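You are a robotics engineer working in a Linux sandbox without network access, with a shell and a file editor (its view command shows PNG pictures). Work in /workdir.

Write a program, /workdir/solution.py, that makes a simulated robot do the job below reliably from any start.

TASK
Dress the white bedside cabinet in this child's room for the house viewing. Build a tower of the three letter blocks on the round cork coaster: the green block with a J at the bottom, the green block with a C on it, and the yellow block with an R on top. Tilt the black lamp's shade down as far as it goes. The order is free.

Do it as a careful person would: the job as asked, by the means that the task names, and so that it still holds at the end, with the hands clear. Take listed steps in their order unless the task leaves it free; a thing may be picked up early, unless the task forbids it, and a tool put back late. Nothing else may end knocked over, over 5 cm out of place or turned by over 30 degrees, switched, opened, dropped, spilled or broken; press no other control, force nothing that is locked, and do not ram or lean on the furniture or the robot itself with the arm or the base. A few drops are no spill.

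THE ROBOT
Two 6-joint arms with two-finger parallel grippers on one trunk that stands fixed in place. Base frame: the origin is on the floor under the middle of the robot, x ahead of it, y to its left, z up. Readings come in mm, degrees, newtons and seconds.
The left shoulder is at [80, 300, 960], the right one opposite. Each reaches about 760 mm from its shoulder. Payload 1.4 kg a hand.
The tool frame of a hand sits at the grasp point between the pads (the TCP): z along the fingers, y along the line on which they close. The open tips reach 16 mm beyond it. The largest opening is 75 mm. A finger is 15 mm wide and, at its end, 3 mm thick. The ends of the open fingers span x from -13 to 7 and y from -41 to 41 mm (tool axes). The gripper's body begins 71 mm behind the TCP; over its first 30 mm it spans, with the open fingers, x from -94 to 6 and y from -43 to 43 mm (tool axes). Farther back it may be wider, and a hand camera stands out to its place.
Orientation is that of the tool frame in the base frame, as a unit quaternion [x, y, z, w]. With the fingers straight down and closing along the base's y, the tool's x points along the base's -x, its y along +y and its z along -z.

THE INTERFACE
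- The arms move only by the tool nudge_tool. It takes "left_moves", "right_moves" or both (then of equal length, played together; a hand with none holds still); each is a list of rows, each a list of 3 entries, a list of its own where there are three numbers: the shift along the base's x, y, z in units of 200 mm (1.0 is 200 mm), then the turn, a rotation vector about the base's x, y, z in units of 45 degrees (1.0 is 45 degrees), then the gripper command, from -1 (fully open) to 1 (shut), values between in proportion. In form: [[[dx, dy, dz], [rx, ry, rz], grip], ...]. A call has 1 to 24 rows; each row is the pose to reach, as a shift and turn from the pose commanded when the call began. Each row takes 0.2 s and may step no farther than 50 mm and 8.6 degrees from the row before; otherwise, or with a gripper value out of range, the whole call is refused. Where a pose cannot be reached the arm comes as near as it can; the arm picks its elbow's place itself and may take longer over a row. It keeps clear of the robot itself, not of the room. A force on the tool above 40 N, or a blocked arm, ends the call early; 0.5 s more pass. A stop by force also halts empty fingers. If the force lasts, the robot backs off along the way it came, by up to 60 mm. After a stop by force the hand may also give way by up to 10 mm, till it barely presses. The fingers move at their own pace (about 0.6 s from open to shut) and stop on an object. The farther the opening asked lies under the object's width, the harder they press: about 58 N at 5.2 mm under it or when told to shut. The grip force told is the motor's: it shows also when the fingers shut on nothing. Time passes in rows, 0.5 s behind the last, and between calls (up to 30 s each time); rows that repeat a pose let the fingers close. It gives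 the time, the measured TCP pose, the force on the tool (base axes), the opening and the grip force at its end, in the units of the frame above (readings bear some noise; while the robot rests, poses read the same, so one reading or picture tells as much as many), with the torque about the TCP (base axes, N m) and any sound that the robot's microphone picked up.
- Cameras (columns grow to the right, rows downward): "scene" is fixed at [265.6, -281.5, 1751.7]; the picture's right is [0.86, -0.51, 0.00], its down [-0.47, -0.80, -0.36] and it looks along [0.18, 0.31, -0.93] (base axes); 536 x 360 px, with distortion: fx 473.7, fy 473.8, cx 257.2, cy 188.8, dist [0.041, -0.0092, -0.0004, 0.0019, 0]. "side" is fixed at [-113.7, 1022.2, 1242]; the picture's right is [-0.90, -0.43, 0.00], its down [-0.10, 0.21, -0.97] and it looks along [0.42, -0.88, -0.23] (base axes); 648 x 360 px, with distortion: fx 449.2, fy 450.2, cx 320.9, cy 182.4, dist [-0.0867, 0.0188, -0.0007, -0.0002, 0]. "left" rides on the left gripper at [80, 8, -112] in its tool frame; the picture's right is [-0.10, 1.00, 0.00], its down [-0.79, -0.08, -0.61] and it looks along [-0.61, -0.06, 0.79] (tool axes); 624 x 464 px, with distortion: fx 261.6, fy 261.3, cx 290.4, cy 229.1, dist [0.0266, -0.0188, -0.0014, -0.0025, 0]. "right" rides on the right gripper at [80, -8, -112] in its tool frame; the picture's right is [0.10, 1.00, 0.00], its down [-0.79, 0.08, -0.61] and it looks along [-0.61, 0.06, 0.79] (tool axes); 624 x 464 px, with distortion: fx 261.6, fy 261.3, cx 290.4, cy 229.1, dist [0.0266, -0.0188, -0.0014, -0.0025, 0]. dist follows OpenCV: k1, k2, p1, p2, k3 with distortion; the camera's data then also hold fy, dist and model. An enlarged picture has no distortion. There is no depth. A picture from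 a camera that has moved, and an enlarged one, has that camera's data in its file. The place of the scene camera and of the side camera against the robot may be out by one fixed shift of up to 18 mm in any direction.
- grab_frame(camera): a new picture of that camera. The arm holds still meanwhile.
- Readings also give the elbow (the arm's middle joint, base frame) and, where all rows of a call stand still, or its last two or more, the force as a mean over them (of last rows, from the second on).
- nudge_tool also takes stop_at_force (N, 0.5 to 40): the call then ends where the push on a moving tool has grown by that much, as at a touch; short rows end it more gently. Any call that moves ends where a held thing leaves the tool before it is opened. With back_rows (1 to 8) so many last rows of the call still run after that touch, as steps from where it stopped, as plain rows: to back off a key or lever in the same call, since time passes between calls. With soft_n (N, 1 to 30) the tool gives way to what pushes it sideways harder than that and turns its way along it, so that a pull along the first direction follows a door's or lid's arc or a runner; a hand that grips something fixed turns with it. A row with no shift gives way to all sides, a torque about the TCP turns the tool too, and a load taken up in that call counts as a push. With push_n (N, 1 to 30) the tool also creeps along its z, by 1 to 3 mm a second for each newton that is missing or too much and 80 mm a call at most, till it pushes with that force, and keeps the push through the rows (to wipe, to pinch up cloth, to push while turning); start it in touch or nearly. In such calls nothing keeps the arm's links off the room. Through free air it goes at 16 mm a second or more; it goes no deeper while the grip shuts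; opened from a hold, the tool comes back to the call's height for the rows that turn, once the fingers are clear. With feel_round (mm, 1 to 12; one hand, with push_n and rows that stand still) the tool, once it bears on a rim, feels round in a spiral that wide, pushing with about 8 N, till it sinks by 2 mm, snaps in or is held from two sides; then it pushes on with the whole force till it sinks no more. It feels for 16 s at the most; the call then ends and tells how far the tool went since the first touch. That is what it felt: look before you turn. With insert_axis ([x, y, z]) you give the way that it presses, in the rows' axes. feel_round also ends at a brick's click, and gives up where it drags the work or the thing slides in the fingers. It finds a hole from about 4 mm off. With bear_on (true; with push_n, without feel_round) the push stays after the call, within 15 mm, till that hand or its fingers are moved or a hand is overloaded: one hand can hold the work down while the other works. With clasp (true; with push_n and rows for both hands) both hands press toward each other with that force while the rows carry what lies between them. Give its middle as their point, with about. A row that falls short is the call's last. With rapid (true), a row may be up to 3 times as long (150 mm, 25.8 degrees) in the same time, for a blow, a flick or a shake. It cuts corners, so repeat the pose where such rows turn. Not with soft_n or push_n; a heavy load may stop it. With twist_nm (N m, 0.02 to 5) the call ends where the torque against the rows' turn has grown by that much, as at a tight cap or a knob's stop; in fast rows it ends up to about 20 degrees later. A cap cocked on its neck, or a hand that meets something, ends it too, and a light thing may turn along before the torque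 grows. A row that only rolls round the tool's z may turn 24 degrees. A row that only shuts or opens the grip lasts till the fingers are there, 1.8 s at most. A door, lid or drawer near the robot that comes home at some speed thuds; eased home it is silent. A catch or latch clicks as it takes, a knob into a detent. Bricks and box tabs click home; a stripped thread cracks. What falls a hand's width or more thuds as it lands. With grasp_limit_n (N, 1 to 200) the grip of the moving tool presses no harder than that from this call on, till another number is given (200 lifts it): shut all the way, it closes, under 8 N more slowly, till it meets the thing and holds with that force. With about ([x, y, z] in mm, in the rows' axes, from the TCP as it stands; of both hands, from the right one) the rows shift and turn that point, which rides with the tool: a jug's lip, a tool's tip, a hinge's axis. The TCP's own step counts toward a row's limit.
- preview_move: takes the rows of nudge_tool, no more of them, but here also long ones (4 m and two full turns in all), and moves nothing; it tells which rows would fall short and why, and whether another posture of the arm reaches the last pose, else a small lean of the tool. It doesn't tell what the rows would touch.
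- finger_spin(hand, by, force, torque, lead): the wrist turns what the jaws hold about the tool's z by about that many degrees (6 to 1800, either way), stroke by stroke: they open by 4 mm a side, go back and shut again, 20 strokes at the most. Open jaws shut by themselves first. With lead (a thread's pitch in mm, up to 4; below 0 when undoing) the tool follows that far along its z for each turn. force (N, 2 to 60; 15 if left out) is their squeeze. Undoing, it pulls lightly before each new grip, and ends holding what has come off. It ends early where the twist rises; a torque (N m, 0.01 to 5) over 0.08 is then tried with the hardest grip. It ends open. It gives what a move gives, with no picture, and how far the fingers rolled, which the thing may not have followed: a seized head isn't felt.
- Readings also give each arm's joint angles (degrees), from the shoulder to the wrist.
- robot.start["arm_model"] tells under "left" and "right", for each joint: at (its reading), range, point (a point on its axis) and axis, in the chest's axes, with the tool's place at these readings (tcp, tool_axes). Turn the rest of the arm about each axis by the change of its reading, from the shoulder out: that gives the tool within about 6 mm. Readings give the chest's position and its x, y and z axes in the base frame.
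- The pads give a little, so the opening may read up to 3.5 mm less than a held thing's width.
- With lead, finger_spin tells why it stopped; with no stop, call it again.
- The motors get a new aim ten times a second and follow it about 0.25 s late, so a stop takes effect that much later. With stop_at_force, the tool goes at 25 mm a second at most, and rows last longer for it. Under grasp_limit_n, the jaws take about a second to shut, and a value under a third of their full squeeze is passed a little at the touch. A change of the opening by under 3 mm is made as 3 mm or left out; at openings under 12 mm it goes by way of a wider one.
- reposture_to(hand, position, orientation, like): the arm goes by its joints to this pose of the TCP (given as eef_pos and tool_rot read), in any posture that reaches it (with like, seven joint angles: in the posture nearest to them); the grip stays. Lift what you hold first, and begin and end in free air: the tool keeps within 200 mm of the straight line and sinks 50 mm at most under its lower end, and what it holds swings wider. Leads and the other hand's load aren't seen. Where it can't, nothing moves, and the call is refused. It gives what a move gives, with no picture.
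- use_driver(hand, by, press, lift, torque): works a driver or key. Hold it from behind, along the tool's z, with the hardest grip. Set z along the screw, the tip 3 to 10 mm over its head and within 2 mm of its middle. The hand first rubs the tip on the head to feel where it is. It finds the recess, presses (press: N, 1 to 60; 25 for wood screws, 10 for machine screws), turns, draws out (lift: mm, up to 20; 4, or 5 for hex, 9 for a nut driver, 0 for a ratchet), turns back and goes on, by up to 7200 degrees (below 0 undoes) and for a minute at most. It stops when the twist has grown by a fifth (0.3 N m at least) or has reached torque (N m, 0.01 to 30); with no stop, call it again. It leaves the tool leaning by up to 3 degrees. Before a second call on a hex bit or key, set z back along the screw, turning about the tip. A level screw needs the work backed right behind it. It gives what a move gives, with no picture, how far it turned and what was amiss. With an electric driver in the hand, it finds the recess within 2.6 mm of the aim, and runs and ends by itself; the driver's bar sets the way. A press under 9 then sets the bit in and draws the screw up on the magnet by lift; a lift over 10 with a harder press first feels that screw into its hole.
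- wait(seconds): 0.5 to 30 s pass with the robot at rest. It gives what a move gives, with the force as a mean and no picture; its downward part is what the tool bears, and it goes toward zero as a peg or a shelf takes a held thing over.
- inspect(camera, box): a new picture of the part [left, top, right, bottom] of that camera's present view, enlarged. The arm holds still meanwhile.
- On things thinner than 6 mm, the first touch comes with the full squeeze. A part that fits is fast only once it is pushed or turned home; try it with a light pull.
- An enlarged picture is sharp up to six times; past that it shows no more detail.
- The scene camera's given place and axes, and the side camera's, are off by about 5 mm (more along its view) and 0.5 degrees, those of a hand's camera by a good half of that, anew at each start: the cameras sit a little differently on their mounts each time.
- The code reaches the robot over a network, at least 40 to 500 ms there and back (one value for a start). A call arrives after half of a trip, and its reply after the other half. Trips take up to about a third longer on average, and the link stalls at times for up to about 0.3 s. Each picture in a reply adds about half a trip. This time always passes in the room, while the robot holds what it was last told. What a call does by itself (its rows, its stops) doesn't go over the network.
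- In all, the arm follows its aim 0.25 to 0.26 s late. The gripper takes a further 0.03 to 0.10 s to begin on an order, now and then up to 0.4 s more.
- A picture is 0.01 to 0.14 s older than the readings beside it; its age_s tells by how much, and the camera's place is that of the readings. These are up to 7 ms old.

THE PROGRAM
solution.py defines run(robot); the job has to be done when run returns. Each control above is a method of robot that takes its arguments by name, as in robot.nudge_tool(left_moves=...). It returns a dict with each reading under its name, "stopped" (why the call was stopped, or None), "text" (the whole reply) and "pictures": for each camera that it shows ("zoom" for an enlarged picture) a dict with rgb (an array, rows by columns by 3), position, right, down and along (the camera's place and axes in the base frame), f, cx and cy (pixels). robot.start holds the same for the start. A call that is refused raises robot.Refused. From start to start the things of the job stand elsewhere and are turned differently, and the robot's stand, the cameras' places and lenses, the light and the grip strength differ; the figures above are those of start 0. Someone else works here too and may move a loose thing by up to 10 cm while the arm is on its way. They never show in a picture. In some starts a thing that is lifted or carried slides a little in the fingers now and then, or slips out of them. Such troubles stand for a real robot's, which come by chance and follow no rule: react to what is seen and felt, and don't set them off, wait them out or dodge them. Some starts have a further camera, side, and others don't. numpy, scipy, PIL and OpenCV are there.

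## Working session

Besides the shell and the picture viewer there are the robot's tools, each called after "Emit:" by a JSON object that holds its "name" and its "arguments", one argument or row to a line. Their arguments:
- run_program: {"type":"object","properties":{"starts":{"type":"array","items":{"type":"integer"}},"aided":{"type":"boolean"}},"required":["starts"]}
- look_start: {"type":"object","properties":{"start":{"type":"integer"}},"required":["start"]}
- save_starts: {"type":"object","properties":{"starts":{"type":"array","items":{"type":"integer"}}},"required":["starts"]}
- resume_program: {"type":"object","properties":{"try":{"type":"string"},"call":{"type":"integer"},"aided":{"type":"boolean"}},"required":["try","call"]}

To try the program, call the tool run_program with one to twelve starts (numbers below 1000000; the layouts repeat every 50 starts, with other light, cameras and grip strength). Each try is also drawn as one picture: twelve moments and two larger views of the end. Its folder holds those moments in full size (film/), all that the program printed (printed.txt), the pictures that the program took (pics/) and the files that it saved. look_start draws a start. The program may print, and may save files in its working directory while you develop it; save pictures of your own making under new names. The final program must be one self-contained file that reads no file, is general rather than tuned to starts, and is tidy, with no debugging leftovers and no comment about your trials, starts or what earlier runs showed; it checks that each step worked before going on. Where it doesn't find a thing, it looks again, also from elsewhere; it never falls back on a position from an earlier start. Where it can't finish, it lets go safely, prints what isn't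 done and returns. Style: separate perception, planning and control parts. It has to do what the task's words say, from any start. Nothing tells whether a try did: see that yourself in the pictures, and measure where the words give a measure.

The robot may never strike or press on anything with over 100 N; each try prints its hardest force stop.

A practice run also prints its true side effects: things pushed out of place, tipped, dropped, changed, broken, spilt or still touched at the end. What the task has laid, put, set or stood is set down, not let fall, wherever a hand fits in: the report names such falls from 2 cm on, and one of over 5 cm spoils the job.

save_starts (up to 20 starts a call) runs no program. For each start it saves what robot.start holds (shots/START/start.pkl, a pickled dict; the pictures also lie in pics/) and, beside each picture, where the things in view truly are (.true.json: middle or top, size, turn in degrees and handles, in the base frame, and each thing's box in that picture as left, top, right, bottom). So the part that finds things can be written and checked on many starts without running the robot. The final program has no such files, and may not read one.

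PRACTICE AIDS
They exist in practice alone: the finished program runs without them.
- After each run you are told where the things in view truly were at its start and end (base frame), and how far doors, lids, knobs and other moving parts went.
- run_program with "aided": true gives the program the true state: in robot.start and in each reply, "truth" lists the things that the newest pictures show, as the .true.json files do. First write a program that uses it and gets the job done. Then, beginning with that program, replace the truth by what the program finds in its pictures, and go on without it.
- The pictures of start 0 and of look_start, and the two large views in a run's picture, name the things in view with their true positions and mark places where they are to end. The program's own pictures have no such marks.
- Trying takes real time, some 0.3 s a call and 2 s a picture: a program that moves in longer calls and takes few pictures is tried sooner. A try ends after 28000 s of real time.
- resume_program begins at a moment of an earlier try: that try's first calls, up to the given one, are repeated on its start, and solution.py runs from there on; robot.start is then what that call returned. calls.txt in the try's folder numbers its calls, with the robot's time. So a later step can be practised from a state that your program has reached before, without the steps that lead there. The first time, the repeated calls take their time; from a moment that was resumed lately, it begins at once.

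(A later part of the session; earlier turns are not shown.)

Emit:
{"name": "run_program", "arguments": {
  "starts": [521231,531332,541433,551535,561636,571737,581838,591940,602042,612143,622245,632347]
}}

```text
start 521231: the program ran to its end; ended at 179 s after 136 calls; force stops 0; side effects: none; picture: runs/040_start521231/film.png
truly, at the start (base frame, mm): letter block middle [394.0, 46.0, 737.0], turned -64.0 degrees; coaster top [532.0, -16.0, 726.0], turned 75.0 degrees; letter block middle [585.0, 168.0, 737.0], turned 34.0 degrees; letter block middle [437.0, -168.0, 737.0], turned 28.0 degrees; lamp shade middle [547.0, -150.0, 1045.0], turned to 33.0 degrees (shut -30.0, open 35.0); desk lamp middle [560.0, -245.0, 871.0], turned -82.0 degrees; lamp switch middle [559.0, -241.0, 1037.0], turned to 90.0 degrees (shut 0.0, open 90.0); coaster middle [532.0, -16.0, 723.0], turned 75.0 degrees
truly, at the end (base frame, mm): letter block middle [530.0, -15.0, 743.0], turned -35.0 degrees; coaster top [532.0, -16.0, 726.0], turned 75.0 degrees; letter block middle [530.0, -16.0, 777.0], turned -35.0 degrees; letter block middle [531.0, -15.0, 811.0], turned 56.0 degrees; lamp shade middle [549.0, -152.0, 984.0], turned to -30.0 degrees (shut -30.0, open 35.0); lamp switch middle [555.0, -201.0, 1063.0], turned to 90.0 degrees (shut 0.0, open 90.0); desk lamp middle [561.0, -245.0, 871.0], turned -83.0 degrees; coaster middle [532.0, -16.0, 723.0], turned 75.0 degrees
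truly, parts that move: lamp shade turns from -30 (shut) to 35 (open) degrees: 33 at the start, -30 to 33 on the way, -30 at the end; lamp switch turns from 0 (shut) to 90 (open) degrees: 90 at the start, 90 to 90 on the way, 90 at the end; cabinet left door turns from 0 (shut) to 105 (open) degrees: 0 at the start, 0 to 0 on the way, 0 at the end; cabinet right door turns from 0 (shut) to 105 (open) degrees: 0 at the start, 0 to 0 on the way, 0 at the end
The tower stands and the shade is down.

start 531332: the program ran to its end; ended at 188 s after 156 calls; force stops 0; side effects: none; picture: runs/040_start531332/film.png
truly, at the start (base frame, mm): letter block middle [530.0, 162.0, 737.0], turned -59.0 degrees; coaster top [539.0, -4.0, 726.0], turned -141.0 degrees; letter block middle [629.0, 159.0, 737.0], turned 166.0 degrees; letter block middle [403.0, -38.0, 737.0], turned 43.0 degrees; lamp shade middle [547.0, -100.0, 1045.0], turned to 33.0 degrees (shut -30.0, open 35.0); desk lamp middle [560.0, -195.0, 871.0], turned -82.0 degrees; lamp switch middle [559.0, -191.0, 1037.0], turned to 90.0 degrees (shut 0.0, open 90.0); coaster middle [539.0, -4.0, 723.0], turned -141.0 degrees
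truly, at the end (base frame, mm): letter block middle [540.0, -4.0, 743.0], turned -45.0 degrees; coaster top [539.0, -4.0, 726.0], turned -141.0 degrees; letter block middle [538.0, -4.0, 777.0], turned 135.0 degrees; letter block middle [538.0, -2.0, 811.0], turned 45.0 degrees; lamp shade middle [551.0, -102.0, 984.0], turned to -30.0 degrees (shut -30.0, open 35.0); desk lamp middle [562.0, -195.0, 871.0], turned -83.0 degrees; lamp switch middle [557.0, -151.0, 1063.0], turned to 90.0 degrees (shut 0.0, open 90.0); coaster middle [539.0, -4.0, 723.0], turned -141.0 degrees
truly, parts that move: lamp shade turns from -30 (shut) to 35 (open) degrees: 33 at the start, -30 to 33 on the way, -30 at the end; lamp switch turns from 0 (shut) to 90 (open) degrees: 90 at the start, 90 to 90 on the way, 90 at the end; cabinet left door turns from 0 (shut) to 105 (open) degrees: 0 at the start, 0 to 0 on the way, 0 at the end; cabinet right door turns from 0 (shut) to 105 (open) degrees: 0 at the start, 0 to 0 on the way, 0 at the end
The tower stands and the shade is down.

start 541433: the program ran to its end; ended at 260 s after 168 calls; force stops 0; side effects: none; picture: runs/040_start541433/film.png
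truly, at the start (base frame, mm): letter block middle [510.0, 191.0, 737.0], turned 134.0 degrees; coaster top [566.0, 70.0, 726.0], turned -136.0 degrees; letter block middle [680.0, 155.0, 737.0], turned -55.0 degrees; letter block middle [405.0, -37.0, 737.0], turned 56.0 degrees; lamp shade middle [547.0, -100.0, 1045.0], turned to 33.0 degrees (shut -30.0, open 35.0); desk lamp middle [560.0, -195.0, 871.0], turned -82.0 degrees; lamp switch middle [559.0, -191.0, 1037.0], turned to 90.0 degrees (shut 0.0, open 90.0); coaster middle [566.0, 70.0, 723.0], turned -136.0 degrees
truly, at the end (base frame, mm): letter block middle [567.0, 69.0, 743.0], turned 155.0 degrees; coaster top [566.0, 70.0, 726.0], turned -136.0 degrees; letter block middle [567.0, 69.0, 777.0], turned -24.0 degrees; letter block middle [567.0, 70.0, 811.0], turned 65.0 degrees; lamp shade middle [548.0, -103.0, 984.0], turned to -30.0 degrees (shut -30.0, open 35.0); desk lamp middle [561.0, -195.0, 871.0], turned -82.0 degrees; lamp switch middle [555.0, -152.0, 1063.0], turned to 90.0 degrees (shut 0.0, open 90.0); coaster middle [566.0, 70.0, 723.0], turned -136.0 degrees
truly, parts that move: lamp shade turns from -30 (shut) to 35 (open) degrees: 33 at the start, -30 to 33 on the way, -30 at the end; lamp switch turns from 0 (shut) to 90 (open) degrees: 90 at the start, 90 to 90 on the way, 90 at the end; cabinet left door turns from 0 (shut) to 105 (open) degrees: 0 at the start, 0 to 0 on the way, 0 at the end; cabinet right door turns from 0 (shut) to 105 (open) degrees: 0 at the start, 0 to 0 on the way, 0 at the end
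Looking again: R is not where it was.
The tower stands and the shade is down.

start 551535: the program ran to its end; ended at 196 s after 143 calls; force stops 0; side effects: none; picture: runs/040_start551535/film.png
truly, at the start (base frame, mm): letter block middle [489.0, 269.0, 737.0], turned -171.0 degrees; coaster top [567.0, 125.0, 726.0], turned -82.0 degrees; letter block middle [612.0, 254.0, 737.0], turned 98.0 degrees; letter block middle [393.0, -33.0, 737.0], turned -43.0 degrees; lamp shade middle [547.0, -50.0, 1045.0], turned to 33.0 degrees (shut -30.0, open 35.0); desk lamp middle [560.0, -145.0, 871.0], turned -82.0 degrees; lamp switch middle [559.0, -141.0, 1037.0], turned to 90.0 degrees (shut 0.0, open 90.0); coaster middle [567.0, 125.0, 723.0], turned -82.0 degrees
truly, at the end (base frame, mm): letter block middle [567.0, 123.0, 743.0], turned 160.0 degrees; coaster top [567.0, 125.0, 726.0], turned -82.0 degrees; letter block middle [567.0, 123.0, 777.0], turned 70.0 degrees; letter block middle [567.0, 124.0, 811.0], turned -20.0 degrees; lamp shade middle [548.0, -52.0, 984.0], turned to -30.0 degrees (shut -30.0, open 35.0); coaster middle [567.0, 125.0, 723.0], turned -82.0 degrees; desk lamp middle [560.0, -145.0, 871.0], turned -82.0 degrees; lamp switch middle [554.0, -101.0, 1063.0], turned to 90.0 degrees (shut 0.0, open 90.0)
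truly, parts that move: lamp shade turns from -30 (shut) to 35 (open) degrees: 33 at the start, -30 to 33 on the way, -30 at the end; lamp switch turns from 0 (shut) to 90 (open) degrees: 90 at the start, 90 to 90 on the way, 90 at the end; cabinet left door turns from 0 (shut) to 105 (open) degrees: 0 at the start, 0 to 0 on the way, 0 at the end; tide pools book cover turns from 0 (shut) to 180 (open) degrees: -0 at the start, -0 to -0 on the way, -0 at the end; cabinet right door turns from 0 (shut) to 105 (open) degrees: 0 at the start, 0 to 0 on the way, 0 at the end
The tower stands and the shade is down.

start 561636: the program ran to its end; ended at 197 s after 150 calls; force stops 0; side effects: none; picture: runs/040_start561636/film.png
truly, at the start (base frame, mm): letter block middle [571.0, 148.0, 737.0], turned -19.0 degrees; coaster top [499.0, 19.0, 726.0], turned 120.0 degrees; letter block middle [712.0, 71.0, 737.0], turned 111.0 degrees; letter block middle [448.0, -90.0, 737.0], turned 39.0 degrees; lamp shade middle [597.0, -150.0, 1045.0], turned to 33.0 degrees (shut -30.0, open 35.0); desk lamp middle [610.0, -245.0, 871.0], turned -82.0 degrees; lamp switch middle [609.0, -241.0, 1037.0], turned to 90.0 degrees (shut 0.0, open 90.0); coaster middle [499.0, 19.0, 723.0], turned 120.0 degrees
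truly, at the end (base frame, mm): letter block middle [501.0, 17.0, 743.0], turned -34.0 degrees; coaster top [499.0, 19.0, 726.0], turned 120.0 degrees; letter block middle [500.0, 16.0, 777.0], turned 55.0 degrees; letter block middle [502.0, 17.0, 811.0], turned 56.0 degrees; lamp shade middle [597.0, -152.0, 984.0], turned to -30.0 degrees (shut -30.0, open 35.0); lamp switch middle [604.0, -201.0, 1063.0], turned to 90.0 degrees (shut 0.0, open 90.0); desk lamp middle [610.0, -245.0, 871.0], turned -82.0 degrees; coaster middle [499.0, 19.0, 723.0], turned 120.0 degrees
truly, parts that move: lamp shade turns from -30 (shut) to 35 (open) degrees: 33 at the start, -30 to 33 on the way, -30 at the end; lamp switch turns from 0 (shut) to 90 (open) degrees: 90 at the start, 90 to 90 on the way, 90 at the end; cabinet left door turns from 0 (shut) to 105 (open) degrees: 0 at the start, 0 to 0 on the way, 0 at the end; cabinet right door turns from 0 (shut) to 105 (open) degrees: 0 at the start, 0 to 0 on the way, 0 at the end
The tower stands and the shade is down.

start 571737: the program ran to its end; ended at 197 s after 149 calls; force stops 0; side effects: none; picture: runs/040_start571737/film.png
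truly, at the start (base frame, mm): letter block middle [455.0, 205.0, 737.0], turned 65.0 degrees; coaster top [606.0, 84.0, 726.0], turned 42.0 degrees; letter block middle [626.0, 245.0, 737.0], turned 78.0 degrees; letter block middle [422.0, -48.0, 737.0], turned -138.0 degrees; lamp shade middle [547.0, -50.0, 1045.0], turned to 33.0 degrees (shut -30.0, open 35.0); desk lamp middle [560.0, -145.0, 871.0], turned -82.0 degrees; lamp switch middle [559.0, -141.0, 1037.0], turned to 90.0 degrees (shut 0.0, open 90.0); coaster middle [606.0, 84.0, 723.0], turned 42.0 degrees
truly, at the end (base frame, mm): letter block middle [604.0, 84.0, 743.0], turned 66.0 degrees; coaster top [606.0, 84.0, 726.0], turned 42.0 degrees; letter block middle [605.0, 83.0, 777.0], turned 66.0 degrees; letter block middle [606.0, 84.0, 811.0], turned -113.0 degrees; lamp shade middle [548.0, -52.0, 984.0], turned to -30.0 degrees (shut -30.0, open 35.0); coaster middle [606.0, 84.0, 723.0], turned 42.0 degrees; desk lamp middle [561.0, -145.0, 871.0], turned -82.0 degrees; lamp switch middle [555.0, -101.0, 1063.0], turned to 90.0 degrees (shut 0.0, open 90.0)
truly, parts that move: lamp shade turns from -30 (shut) to 35 (open) degrees: 33 at the start, -30 to 33 on the way, -30 at the end; lamp switch turns from 0 (shut) to 90 (open) degrees: 90 at the start, 90 to 90 on the way, 90 at the end; cabinet left door turns from 0 (shut) to 105 (open) degrees: 0 at the start, 0 to 0 on the way, 0 at the end; tide pools book cover turns from 0 (shut) to 180 (open) degrees: -0 at the start, -0 to -0 on the way, -0 at the end; cabinet right door turns from 0 (shut) to 105 (open) degrees: 0 at the start, 0 to 0 on the way, 0 at the end
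The tower stands and the shade is down.

start 581838: the program ran to its end; ended at 193 s after 145 calls; force stops 0; side effects: none; picture: runs/040_start581838/film.png
truly, at the start (base frame, mm): letter block middle [521.0, 112.0, 737.0], turned 29.0 degrees; coaster top [608.0, -3.0, 726.0], turned 34.0 degrees; letter block middle [675.0, 101.0, 737.0], turned 116.0 degrees; letter block middle [475.0, -99.0, 737.0], turned -63.0 degrees; lamp shade middle [597.0, -100.0, 1045.0], turned to 33.0 degrees (shut -30.0, open 35.0); desk lamp middle [610.0, -195.0, 871.0], turned -82.0 degrees; lamp switch middle [609.0, -191.0, 1037.0], turned to 90.0 degrees (shut 0.0, open 90.0); coaster middle [608.0, -3.0, 723.0], turned 34.0 degrees
truly, at the end (base frame, mm): letter block middle [609.0, -4.0, 743.0], turned 45.0 degrees; coaster top [608.0, -3.0, 726.0], turned 34.0 degrees; letter block middle [608.0, -6.0, 777.0], turned 45.0 degrees; letter block middle [608.0, -5.0, 811.0], turned -44.0 degrees; lamp shade middle [597.0, -102.0, 984.0], turned to -30.0 degrees (shut -30.0, open 35.0); desk lamp middle [610.0, -195.0, 871.0], turned -82.0 degrees; lamp switch middle [604.0, -151.0, 1063.0], turned to 90.0 degrees (shut 0.0, open 90.0)
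truly, parts that move: lamp shade turns from -30 (shut) to 35 (open) degrees: 33 at the start, -30 to 33 on the way, -30 at the end; lamp switch turns from 0 (shut) to 90 (open) degrees: 90 at the start, 90 to 90 on the way, 90 at the end; cabinet left door turns from 0 (shut) to 105 (open) degrees: 0 at the start, 0 to 0 on the way, 0 at the end; cabinet right door turns from 0 (shut) to 105 (open) degrees: 0 at the start, 0 to 0 on the way, 0 at the end
The tower stands and the shade is down.

start 591940: the program ran to its end; ended at 191 s after 147 calls; force stops 0; side effects: none; picture: runs/040_start591940/film.png
truly, at the start (base frame, mm): letter block middle [497.0, 200.0, 737.0], turned -31.0 degrees; coaster top [478.0, 71.0, 726.0], turned 27.0 degrees; letter block middle [636.0, 107.0, 737.0], turned 22.0 degrees; letter block middle [408.0, -72.0, 737.0], turned -82.0 degrees; lamp shade middle [547.0, -100.0, 1045.0], turned to 33.0 degrees (shut -30.0, open 35.0); desk lamp middle [560.0, -195.0, 871.0], turned -82.0 degrees; coaster middle [478.0, 71.0, 723.0], turned 27.0 degrees
truly, at the end (base frame, mm): letter block middle [478.0, 70.0, 743.0], turned -30.0 degrees; coaster top [478.0, 71.0, 726.0], turned 27.0 degrees; letter block middle [477.0, 70.0, 777.0], turned -30.0 degrees; letter block middle [478.0, 70.0, 811.0], turned -120.0 degrees; lamp shade middle [551.0, -102.0, 984.0], turned to -30.0 degrees (shut -30.0, open 35.0); coaster middle [478.0, 71.0, 723.0], turned 27.0 degrees; desk lamp middle [562.0, -195.0, 871.0], turned -84.0 degrees; lamp switch middle [557.0, -151.0, 1063.0], turned to 90.0 degrees (shut 0.0, open 90.0)
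truly, parts that move: lamp shade turns from -30 (shut) to 35 (open) degrees: 33 at the start, -30 to 33 on the way, -30 at the end; lamp switch turns from 0 (shut) to 90 (open) degrees: 90 at the start, 90 to 90 on the way, 90 at the end; cabinet left door turns from 0 (shut) to 105 (open) degrees: 0 at the start, 0 to 0 on the way, 0 at the end; tide pools book cover turns from 0 (shut) to 180 (open) degrees: -0 at the start, -0 to -0 on the way, -0 at the end; cabinet right door turns from 0 (shut) to 105 (open) degrees: 0 at the start, 0 to 0 on the way, 0 at the end
The tower stands and the shade is down.

start 602042: the program ran to its end; ended at 232 s after 143 calls; force stops 0; side effects: none; picture: runs/040_start602042/film.png
truly, at the start (base frame, mm): letter block middle [509.0, 195.0, 737.0], turned 106.0 degrees; coaster top [517.0, 26.0, 726.0], turned -61.0 degrees; letter block middle [590.0, 198.0, 737.0], turned 88.0 degrees; letter block middle [380.0, -70.0, 737.0], turned 27.0 degrees; lamp shade middle [497.0, -100.0, 1045.0], turned to 33.0 degrees (shut -30.0, open 35.0); desk lamp middle [510.0, -195.0, 871.0], turned -82.0 degrees; lamp switch middle [509.0, -191.0, 1037.0], turned to 90.0 degrees (shut 0.0, open 90.0); coaster middle [517.0, 26.0, 723.0], turned -61.0 degrees
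truly, at the end (base frame, mm): letter block middle [518.0, 24.0, 743.0], turned 46.0 degrees; coaster top [517.0, 26.0, 726.0], turned -61.0 degrees; letter block middle [518.0, 24.0, 777.0], turned 46.0 degrees; letter block middle [517.0, 24.0, 811.0], turned 48.0 degrees; lamp shade middle [505.0, -102.0, 984.0], turned to -30.0 degrees (shut -30.0, open 35.0); desk lamp middle [514.0, -195.0, 871.0], turned -84.0 degrees; lamp switch middle [509.0, -151.0, 1063.0], turned to 90.0 degrees (shut 0.0, open 90.0); coaster middle [517.0, 26.0, 723.0], turned -61.0 degrees
truly, parts that move: lamp shade turns from -30 (shut) to 35 (open) degrees: 33 at the start, -30 to 33 on the way, -30 at the end; lamp switch turns from 0 (shut) to 90 (open) degrees: 90 at the start, 90 to 90 on the way, 90 at the end; cabinet left door turns from 0 (shut) to 105 (open) degrees: 0 at the start, 0 to 0 on the way, 0 at the end; cabinet right door turns from 0 (shut) to 105 (open) degrees: 0 at the start, 0 to 0 on the way, 0 at the end
The tower stands and the shade is down.

start 612143: the program ran to its end; ended at 171 s after 144 calls; force stops 0; side effects: none; picture: runs/040_start612143/film.png
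truly, at the start (base frame, mm): letter block middle [421.0, 168.0, 737.0], turned -115.0 degrees; coaster top [545.0, -7.0, 726.0], turned 109.0 degrees; letter block middle [622.0, 121.0, 737.0], turned -154.0 degrees; letter block middle [397.0, -108.0, 737.0], turned 35.0 degrees; lamp shade middle [547.0, -100.0, 1045.0], turned to 33.0 degrees (shut -30.0, open 35.0); desk lamp middle [560.0, -195.0, 871.0], turned -82.0 degrees; lamp switch middle [559.0, -191.0, 1037.0], turned to 90.0 degrees (shut 0.0, open 90.0); coaster middle [545.0, -7.0, 723.0], turned 109.0 degrees
truly, at the end (base frame, mm): letter block middle [546.0, -9.0, 743.0], turned -125.0 degrees; coaster top [545.0, -7.0, 726.0], turned 109.0 degrees; letter block middle [546.0, -11.0, 777.0], turned 145.0 degrees; letter block middle [546.0, -10.0, 811.0], turned 55.0 degrees; lamp shade middle [549.0, -102.0, 984.0], turned to -30.0 degrees (shut -30.0, open 35.0); desk lamp middle [561.0, -195.0, 871.0], turned -83.0 degrees; lamp switch middle [556.0, -152.0, 1063.0], turned to 90.0 degrees (shut 0.0, open 90.0); coaster middle [545.0, -7.0, 723.0], turned 109.0 degrees
truly, parts that move: lamp shade turns from -30 (shut) to 35 (open) degrees: 33 at the start, -30 to 33 on the way, -30 at the end; lamp switch turns from 0 (shut) to 90 (open) degrees: 90 at the start, 90 to 90 on the way, 90 at the end; cabinet left door turns from 0 (shut) to 105 (open) degrees: 0 at the start, 0 to 0 on the way, 0 at the end; tide pools book cover turns from 0 (shut) to 180 (open) degrees: -0 at the start, -0 to -0 on the way, -0 at the end; cabinet right door turns from 0 (shut) to 105 (open) degrees: 0 at the start, 0 to 0 on the way, 0 at the end
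The tower stands and the shade is down.

start 622245: the program ran to its end; ended at 181 s after 140 calls; force stops 0; side effects: none; picture: runs/040_start622245/film.png
truly, at the start (base frame, mm): letter block middle [595.0, 240.0, 737.0], turned -83.0 degrees; coaster top [616.0, 89.0, 726.0], turned 104.0 degrees; letter block middle [665.0, 191.0, 737.0], turned 145.0 degrees; letter block middle [477.0, 3.0, 737.0], turned -77.0 degrees; lamp shade middle [547.0, -50.0, 1045.0], turned to 33.0 degrees (shut -30.0, open 35.0); desk lamp middle [560.0, -145.0, 871.0], turned -82.0 degrees; lamp switch middle [559.0, -141.0, 1037.0], turned to 90.0 degrees (shut 0.0, open 90.0); coaster middle [616.0, 89.0, 723.0], turned 104.0 degrees
truly, at the end (base frame, mm): letter block middle [614.0, 89.0, 743.0], turned -109.0 degrees; coaster top [616.0, 89.0, 726.0], turned 104.0 degrees; letter block middle [613.0, 87.0, 777.0], turned 160.0 degrees; letter block middle [613.0, 87.0, 811.0], turned -109.0 degrees; lamp shade middle [550.0, -52.0, 984.0], turned to -30.0 degrees (shut -30.0, open 35.0); coaster middle [616.0, 89.0, 723.0], turned 104.0 degrees; desk lamp middle [561.0, -145.0, 871.0], turned -83.0 degrees; lamp switch middle [556.0, -102.0, 1063.0], turned to 90.0 degrees (shut 0.0, open 90.0)
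truly, parts that move: lamp shade turns from -30 (shut) to 35 (open) degrees: 33 at the start, -30 to 33 on the way, -30 at the end; lamp switch turns from 0 (shut) to 90 (open) degrees: 90 at the start, 90 to 90 on the way, 90 at the end; cabinet left door turns from 0 (shut) to 105 (open) degrees: 0 at the start, 0 to 0 on the way, 0 at the end; tide pools book cover turns from 0 (shut) to 180 (open) degrees: -0 at the start, -0 to -0 on the way, -0 at the end; cabinet right door turns from 0 (shut) to 105 (open) degrees: 0 at the start, 0 to 0 on the way, 0 at the end
The tower stands and the shade is down.

start 632347: the program ran to its end; ended at 190 s after 138 calls; force stops 0; side effects: none; picture: runs/040_start632347/film.png
truly, at the start (base frame, mm): letter block middle [351.0, 167.0, 737.0], turned -94.0 degrees; coaster top [474.0, 29.0, 726.0], turned 173.0 degrees; letter block middle [532.0, 141.0, 737.0], turned -97.0 degrees; letter block middle [360.0, -43.0, 737.0], turned -48.0 degrees; lamp shade middle [497.0, -150.0, 1045.0], turned to 33.0 degrees (shut -30.0, open 35.0); desk lamp middle [510.0, -245.0, 871.0], turned -82.0 degrees; lamp switch middle [509.0, -241.0, 1037.0], turned to 90.0 degrees (shut 0.0, open 90.0); coaster middle [474.0, 29.0, 723.0], turned 173.0 degrees
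truly, at the end (base frame, mm): letter block middle [476.0, 27.0, 743.0], turned -125.0 degrees; coaster top [474.0, 29.0, 726.0], turned 173.0 degrees; letter block middle [477.0, 26.0, 777.0], turned -125.0 degrees; letter block middle [478.0, 26.0, 811.0], turned -35.0 degrees; lamp shade middle [499.0, -152.0, 984.0], turned to -30.0 degrees (shut -30.0, open 35.0); lamp switch middle [505.0, -201.0, 1063.0], turned to 90.0 degrees (shut 0.0, open 90.0); desk lamp middle [511.0, -245.0, 871.0], turned -82.0 degrees; coaster middle [474.0, 29.0, 723.0], turned 173.0 degrees
truly, parts that move: lamp shade turns from -30 (shut) to 35 (open) degrees: 33 at the start, -30 to 33 on the way, -30 at the end; lamp switch turns from 0 (shut) to 90 (open) degrees: 90 at the start, 90 to 90 on the way, 90 at the end; cabinet left door turns from 0 (shut) to 105 (open) degrees: 0 at the start, 0 to 0 on the way, 0 at the end; cabinet right door turns from 0 (shut) to 105 (open) degrees: 0 at the start, 0 to 0 on the way, 0 at the end
The tower stands and the shade is down.
```

```bash
cd /workdir/dev; cat towers.py; cat letters.py
```

```text
"""montage of the finished tower in each try of a run, from the last hand-camera picture that shows it"""
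import sys,glob,json,re,numpy as np,cv2
run=sys.argv[1]
ends=json.loads(sys.argv[2])
tiles=[]
for s,(x,y) in ends.items():
    d=f'/workdir/runs/{run}_start{s}/pics'
    best=None
    files=sorted(glob.glob(d+'/*_zoom.json'))
    cands=[]
    for f in files[-26:]:
        c=json.load(open(f)); p=np.array(c['position'])
        if p[2]>1400 or abs(p[1])>800: continue
        im=cv2.imread(f[:-5]+'.png')
        A=np.array([c['right'],c['down'],c['along']])
        l=A@(np.array([x,y,777.])-p)
        if l[2]<50: continue
        u=c['cx']+c['f']*l[0]/l[2]; v=c['cy']+c['f']*l[1]/l[2]
        r=85*c['f']/l[2]
        if not(0.4*r<u<im.shape[1]-0.4*r and 0.4*r<v<im.shape[0]-0.4*r): continue
        cands.append((f,im,u,v,r,l[2]))
    if not cands: print(s,'none'); continue
    last=[c for c in cands if c[5]<330] or cands
    f,im,u,v,r,_=last[-1]
    k=160/r
    M=np.array([[k,0,160-k*u],[0,k,160-k*v]])
    t=cv2.warpAffine(im,M,(320,320),flags=cv2.INTER_CUBIC)
    cv2.putText(t,f'{s} {f.split("/")[-1][:3]}',(4,16),0,0.55,(0,0,255),2)
    tiles.append(t)
while len(tiles)%4: tiles.append(np.zeros((320,320,3),np.uint8))
cv2.imwrite(f'/workdir/view/towers_{run}.png',np.vstack([np.hstack(tiles[i:i+4]) for i in range(0,len(tiles),4)]))
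"""for each try: the first-listed (ends at the bottom) and second-listed (ends in the middle) block in the first survey"""
import sys,glob,json,numpy as np,cv2
run=sys.argv[1]
tiles=[]
for d in sorted(glob.glob(f'/workdir/runs/{run}_start*'),key=lambda d:int(d.split('start')[-1])):
    s=int(d.split('start')[-1])
    things=json.load(open(f'/workdir/shots/{s%50}/pics/000_scene.true.json'))['things']
    blocks=[t['centre'] for t in things if t['name']=='letter block'][:2]
    for i,b in enumerate(blocks):
        best=None
        for f in sorted(glob.glob(d+'/pics/*_zoom.json'))[:9]:
            c=json.load(open(f)); p=np.array(c['position'])
            if p[2]<1400: continue
            im=cv2.imread(f[:-5]+'.png')
            l=np.array([c['right'],c['down'],c['along']])@(np.array(b)+[0,0,8]-p)
            u=c['cx']+c['f']*l[0]/l[2]; v=c['cy']+c['f']*l[1]/l[2]
            off=np.hypot(u-im.shape[1]/2,v-im.shape[0]/2)
            if best is None or off<best[0]: best=(off,im,u,v,45*c['f']/l[2])
        _,im,u,v,r=best; k=100/r
        t=cv2.warpAffine(im,np.array([[k,0,100-k*u],[0,k,100-k*v]]),(200,200),flags=cv2.INTER_CUBIC)
        cv2.putText(t,f'{s} {["bottom","middle"][i]}',(4,16),0,0.55,(0,0,255),2); tiles.append(t)
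while len(tiles)%6: tiles.append(np.zeros((200,200,3),np.uint8))
cv2.imwrite(f'/workdir/view/letters_{run}.png',np.vstack([np.hstack(tiles[i:i+6]) for i in range(0,len(tiles),6)]))
```

```bash
cd /workdir && cmp solution.py final_run039.py && echo same && wc -l solution.py && cd dev && python letters.py 039; python letters.py 040; ls /workdir/view | grep letters; ls /workdir/runs | grep -E '^(039|040)'
```

```text
same
1795 solution.py
letters_024.png
letters_039.png
letters_040.png
039_start400002
039_start410105
039_start420208
039_start430312
039_start440416
039_start450519
039_start460623
039_start470724
039_start480826
039_start490927
039_start501029
039_start511130
040_start521231
040_start531332
040_start541433
040_start551535
040_start561636
040_start571737
040_start581838
040_start591940
040_start602042
040_start612143
040_start622245
040_start632347
```

View /workdir/view/letters_039.png

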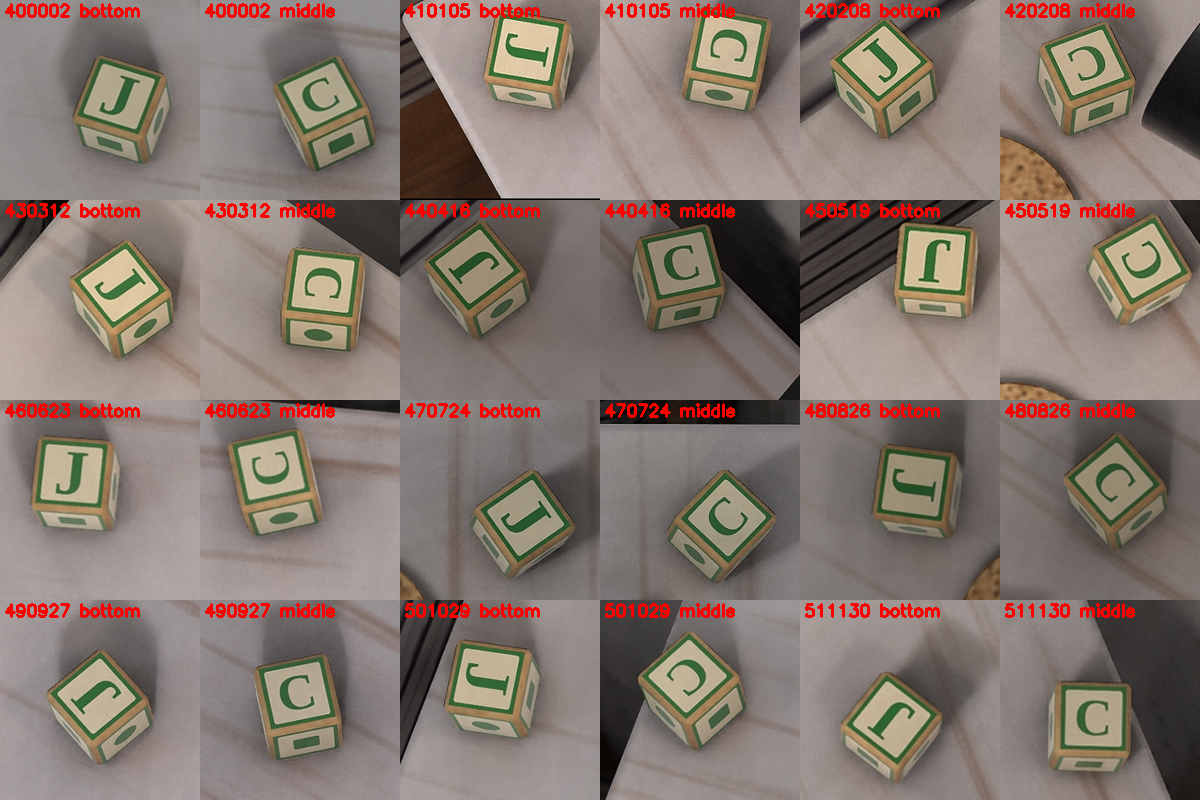

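View /workdir/view/letters_040.png

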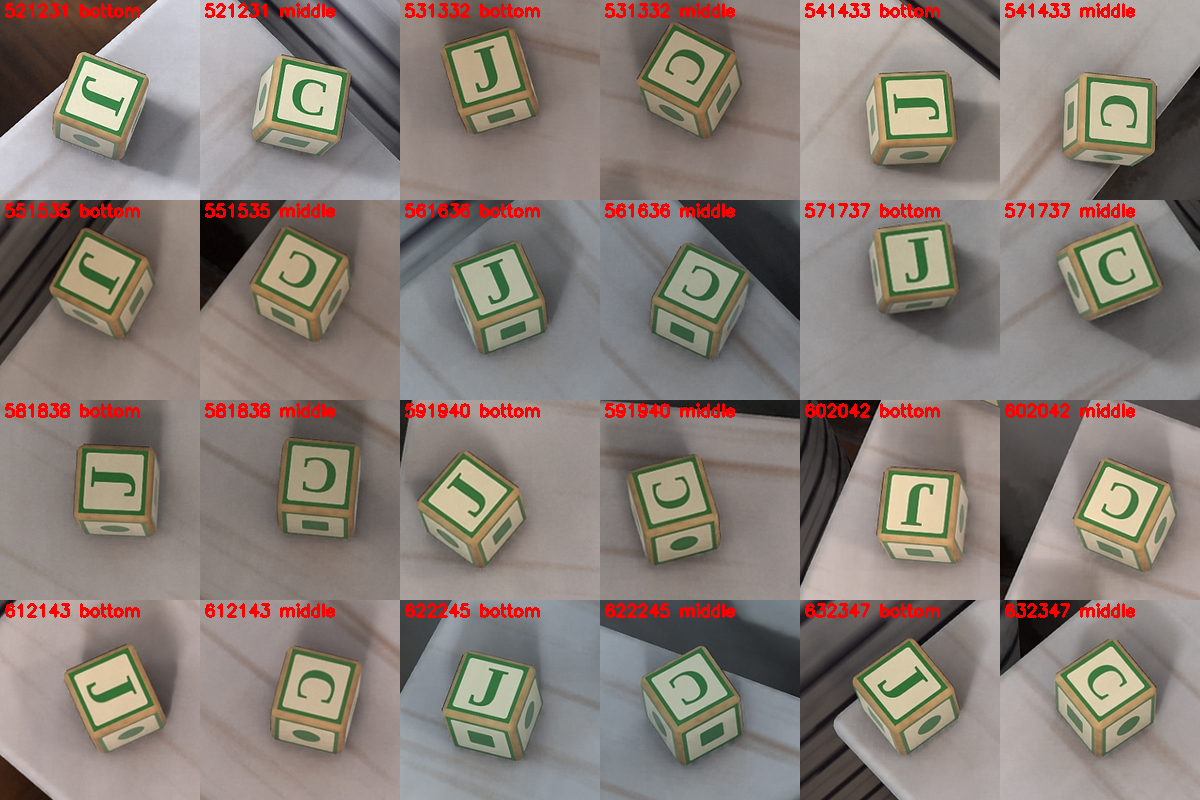

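```bash
cd /workdir && cat dev/letters.py; ls runs/040_start541433; cat runs/040_start541433/printed.txt; echo; cat runs/039_start420208/printed.txt; echo; cat runs/039_start501029/printed.txt
```

```text
"""for each try: the first-listed (ends at the bottom) and second-listed (ends in the middle) block in the first survey"""
import sys,glob,json,numpy as np,cv2
run=sys.argv[1]
tiles=[]
for d in sorted(glob.glob(f'/workdir/runs/{run}_start*'),key=lambda d:int(d.split('start')[-1])):
    s=int(d.split('start')[-1])
    things=json.load(open(f'/workdir/shots/{s%50}/pics/000_scene.true.json'))['things']
    blocks=[t['centre'] for t in things if t['name']=='letter block'][:2]
    for i,b in enumerate(blocks):
        best=None
        for f in sorted(glob.glob(d+'/pics/*_zoom.json'))[:9]:
            c=json.load(open(f)); p=np.array(c['position'])
            if p[2]<1400: continue
            im=cv2.imread(f[:-5]+'.png')
            l=np.array([c['right'],c['down'],c['along']])@(np.array(b)+[0,0,8]-p)
            u=c['cx']+c['f']*l[0]/l[2]; v=c['cy']+c['f']*l[1]/l[2]
            off=np.hypot(u-im.shape[1]/2,v-im.shape[0]/2)
            if best is None or off<best[0]: best=(off,im,u,v,45*c['f']/l[2])
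        _,im,u,v,r=best; k=100/r
        t=cv2.warpAffine(im,np.array([[k,0,100-k*u],[0,k,100-k*v]]),(200,200),flags=cv2.INTER_CUBIC)
        cv2.putText(t,f'{s} {["bottom","middle"][i]}',(4,16),0,0.55,(0,0,255),2); tiles.append(t)
while len(tiles)%6: tiles.append(np.zeros((200,200,3),np.uint8))
cv2.imwrite(f'/workdir/view/letters_{run}.png',np.vstack([np.hstack(tiles[i:i+6]) for i in range(0,len(tiles),6)]))
calls.txt
film
film.png
pics
printed.txt
solution.py
Looking again: R is not where it was.
The tower stands and the shade is down.

Looking again: R is not where it was.
The tower stands and the shade is down.

Looking again: R is not where it was.
The tower stands and the shade is down.
```

```bash
cd /workdir && for d in runs/039_start420208 runs/039_start501029 runs/040_start541433; do echo $d; ls $d/pics | grep png | tr '\n' ' '; echo; done; cat runs/040_start541433/calls.txt | cut -c1-110 | head -120
```

```text
runs/039_start420208
000_left.png 000_right.png 000_scene.png 000_side.png 004_scene.png 005_zoom.png 006_zoom.png 007_zoom.png 008_zoom.png 009_zoom.png 010_zoom.png 011_zoom.png 015_zoom.png 019_zoom.png 023_zoom.png 028_zoom.png 032_zoom.png 038_zoom.png 040_zoom.png 043_zoom.png 048_zoom.png 053_zoom.png 055_zoom.png 058_zoom.png 063_zoom.png 068_zoom.png 074_zoom.png 076_zoom.png 079_zoom.png 084_zoom.png 090_zoom.png 094_scene.png 095_zoom.png 096_zoom.png 097_zoom.png 098_zoom.png 099_zoom.png 100_zoom.png 101_zoom.png 102_zoom.png 108_zoom.png 112_zoom.png 115_zoom.png 120_zoom.png 127_zoom.png 133_zoom.png 135_zoom.png 137_zoom.png 142_zoom.png 151_zoom.png 154_zoom.png 156_zoom.png 158_zoom.png 160_zoom.png 162_zoom.png 165_zoom.png 167_zoom.png 169_zoom.png 171_zoom.png 176_zoom.png 180_scene.png 181_zoom.png 182_zoom.png 183_zoom.png 184_zoom.png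 185_zoom.png 186_zoom.png 
runs/039_start501029
000_left.png 000_right.png 000_scene.png 000_side.png 004_scene.png 005_zoom.png 006_zoom.png 007_zoom.png 008_zoom.png 009_zoom.png 010_zoom.png 011_zoom.png 015_zoom.png 019_zoom.png 021_zoom.png 026_zoom.png 030_zoom.png 035_zoom.png 037_zoom.png 042_zoom.png 047_zoom.png 051_zoom.png 054_zoom.png 059_zoom.png 062_zoom.png 068_zoom.png 070_zoom.png 075_zoom.png 082_zoom.png 086_scene.png 087_zoom.png 088_zoom.png 089_zoom.png 090_zoom.png 091_zoom.png 092_zoom.png 093_zoom.png 094_zoom.png 099_zoom.png 105_zoom.png 108_zoom.png 113_zoom.png 119_zoom.png 125_zoom.png 127_zoom.png 132_zoom.png 138_zoom.png 141_zoom.png 143_zoom.png 145_zoom.png 147_zoom.png 150_zoom.png 152_zoom.png 154_zoom.png 156_zoom.png 158_zoom.png 160_zoom.png 162_zoom.png 165_zoom.png 170_zoom.png 174_scene.png 175_zoom.png 176_zoom.png 177_zoom.png 178_zoom.png 179_zoom.png 180_zoom.png 
runs/040_start541433
000_left.png 000_right.png 000_scene.png 000_side.png 004_scene.png 005_zoom.png 006_zoom.png 007_zoom.png 008_zoom.png 009_zoom.png 010_zoom.png 012_zoom.png 016_zoom.png 022_zoom.png 028_zoom.png 033_zoom.png 037_zoom.png 043_zoom.png 046_zoom.png 048_zoom.png 053_zoom.png 060_zoom.png 062_zoom.png 068_zoom.png 072_zoom.png 077_zoom.png 081_zoom.png 084_zoom.png 087_zoom.png 092_zoom.png 097_zoom.png 101_scene.png 102_zoom.png 103_zoom.png 104_zoom.png 105_zoom.png 106_zoom.png 107_zoom.png 108_zoom.png 109_zoom.png 117_zoom.png 120_zoom.png 125_zoom.png 130_zoom.png 137_zoom.png 141_zoom.png 144_zoom.png 146_zoom.png 150_zoom.png 158_zoom.png 160_zoom.png 162_zoom.png 165_zoom.png 167_zoom.png 169_zoom.png 171_zoom.png 173_zoom.png 176_zoom.png 178_zoom.png 180_zoom.png 182_zoom.png 184_zoom.png 190_zoom.png 193_scene.png 194_zoom.png 195_zoom.png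 196_zoom.png 197_zoom.png 198_zoom.png 199_zoom.png 
1 2.8 s nudge_tool
2 7.9 s nudge_tool
3 8.2 s grab_frame
4 8.7 s inspect
5 9.2 s inspect
6 10.1 s inspect
7 10.8 s inspect
8 13.1 s inspect
9 13.6 s inspect
10 14.4 s inspect
11 16.9 s nudge_tool
12 20.6 s nudge_tool
13 20.9 s inspect
14 23.7 s nudge_tool
15 25.1 s nudge_tool
16 26.6 s nudge_tool
17 28.1 s nudge_tool
18 28.4 s inspect
19 31.0 s nudge_tool
20 32.5 s nudge_tool
21 34.0 s nudge_tool
22 35.4 s nudge_tool
23 35.7 s inspect
24 38.0 s nudge_tool
25 39.9 s nudge_tool
26 41.6 s nudge_tool
27 41.9 s inspect
28 45.3 s nudge_tool
29 46.8 s nudge_tool
30 47.1 s inspect
31 49.7 s nudge_tool
32 51.1 s nudge_tool
33 52.5 s nudge_tool
34 54.0 s nudge_tool
35 54.4 s inspect
36 56.7 s nudge_tool
37 57.1 s inspect
38 59.3 s nudge_tool
39 59.6 s inspect
40 61.8 s nudge_tool
41 64.8 s nudge_tool
42 66.5 s nudge_tool
43 66.8 s inspect
44 69.0 s nudge_tool
45 73.1 s nudge_tool
46 74.5 s nudge_tool
47 76.2 s nudge_tool
48 76.5 s inspect
49 78.3 s nudge_tool
50 78.7 s inspect
51 81.3 s nudge_tool
52 82.8 s nudge_tool
53 84.2 s nudge_tool
54 85.6 s nudge_tool
55 86.0 s inspect
56 88.6 s nudge_tool
57 90.4 s nudge_tool
58 90.8 s inspect
59 92.9 s nudge_tool
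60 94.8 s nudge_tool
61 96.6 s nudge_tool
62 97.0 s inspect
63 99.0 s nudge_tool
64 102.1 s nudge_tool
65 102.5 s inspect
66 105.1 s nudge_tool
67 107.0 s nudge_tool
68 107.3 s inspect
69 110.0 s nudge_tool
70 110.3 s inspect
71 112.5 s nudge_tool
72 115.4 s nudge_tool
73 117.0 s nudge_tool
74 117.4 s inspect
75 119.4 s nudge_tool
76 122.7 s nudge_tool
77 124.2 s nudge_tool
78 124.5 s inspect
79 130.2 s nudge_tool
80 131.6 s nudge_tool
81 132.0 s grab_frame
82 132.5 s inspect
83 133.1 s inspect
84 133.6 s inspect
85 134.2 s inspect
86 135.0 s inspect
87 135.6 s inspect
88 136.4 s inspect
89 137.0 s inspect
90 139.0 s nudge_tool
91 142.8 s nudge_tool
92 146.9 s nudge_tool
93 148.3 s nudge_tool
94 149.8 s nudge_tool
95 150.1 s inspect
96 152.8 s nudge_tool
97 154.2 s nudge_tool
98 154.6 s inspect
99 157.3 s nudge_tool
100 158.7 s nudge_tool
101 160.3 s nudge_tool
102 160.6 s inspect
103 162.8 s nudge_tool
104 164.7 s nudge_tool
105 166.5 s nudge_tool
106 166.8 s inspect
107 170.4 s nudge_tool
108 173.1 s nudge_tool
109 174.5 s nudge_tool
110 177.5 s nudge_tool
111 179.0 s nudge_tool
112 179.4 s inspect
113 182.1 s nudge_tool
114 183.6 s nudge_tool
115 185.1 s nudge_tool
116 185.5 s inspect
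117 188.2 s nudge_tool
118 188.5 s inspect
119 190.8 s nudge_tool
120 191.2 s inspect
```

View /workdir/runs/040_start541433/film.png

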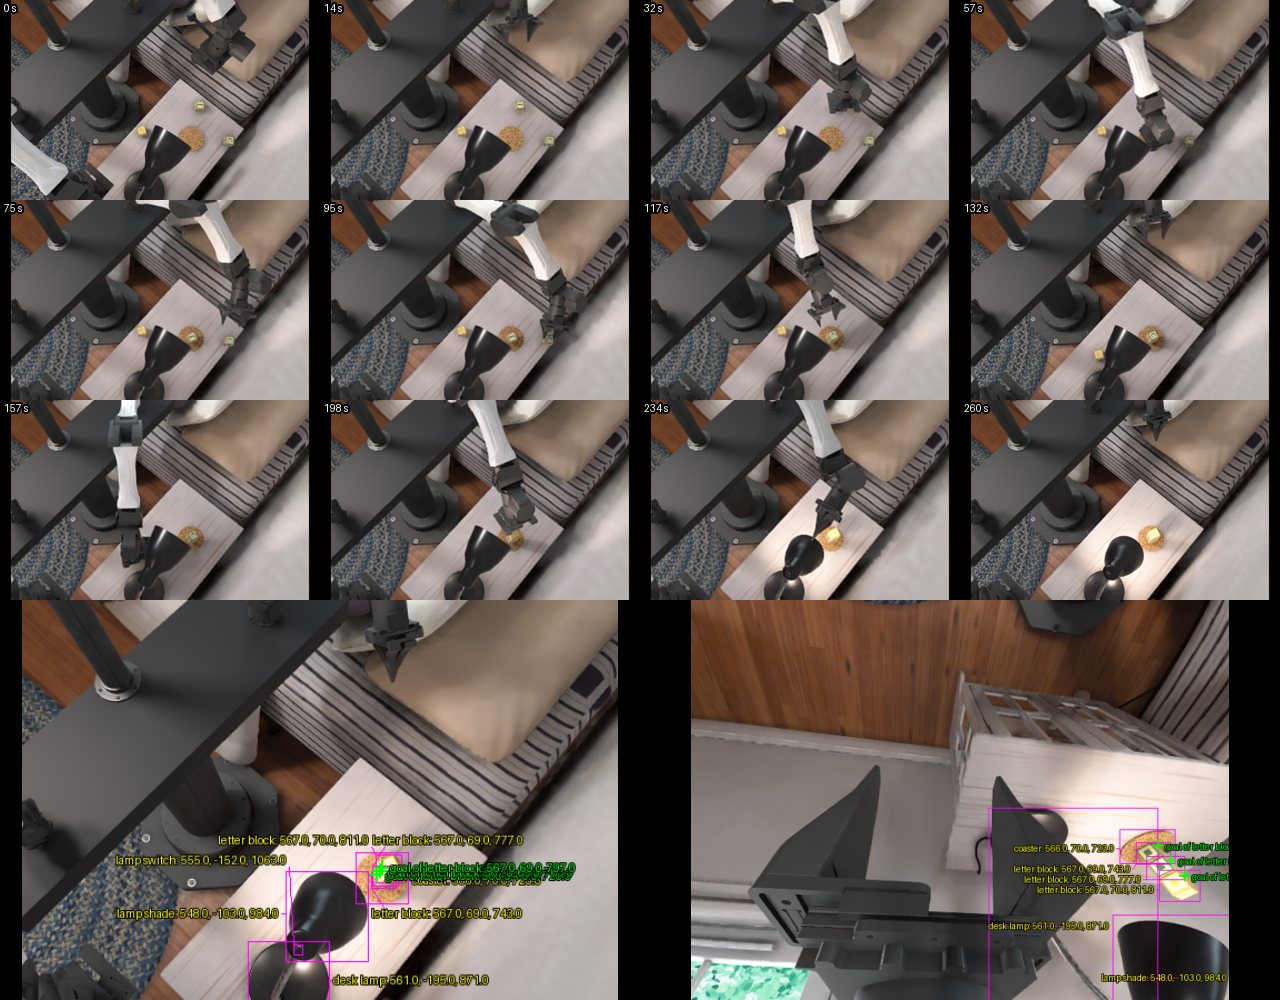

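```bash
cd /workdir && python - <<'E'
import cv2,numpy as np
rows=[]
for d,a,b,c in [('039_start420208','004','094','180'),('039_start501029','004','086','174'),('040_start541433','004','101','193')]:
    r=[]
    for n in (a,b,c):
        im=cv2.imread(f'runs/{d}/pics/{n}_scene.png'); im=cv2.resize(im,(536,360))
        cv2.putText(im,f'{d[-6:]} {n}',(5,18),0,0.6,(0,0,255),2); r.append(im)
    rows.append(np.hstack(r))
cv2.imwrite('view/relooks.png',np.vstack(rows))
E
```

```text
(no output)
```

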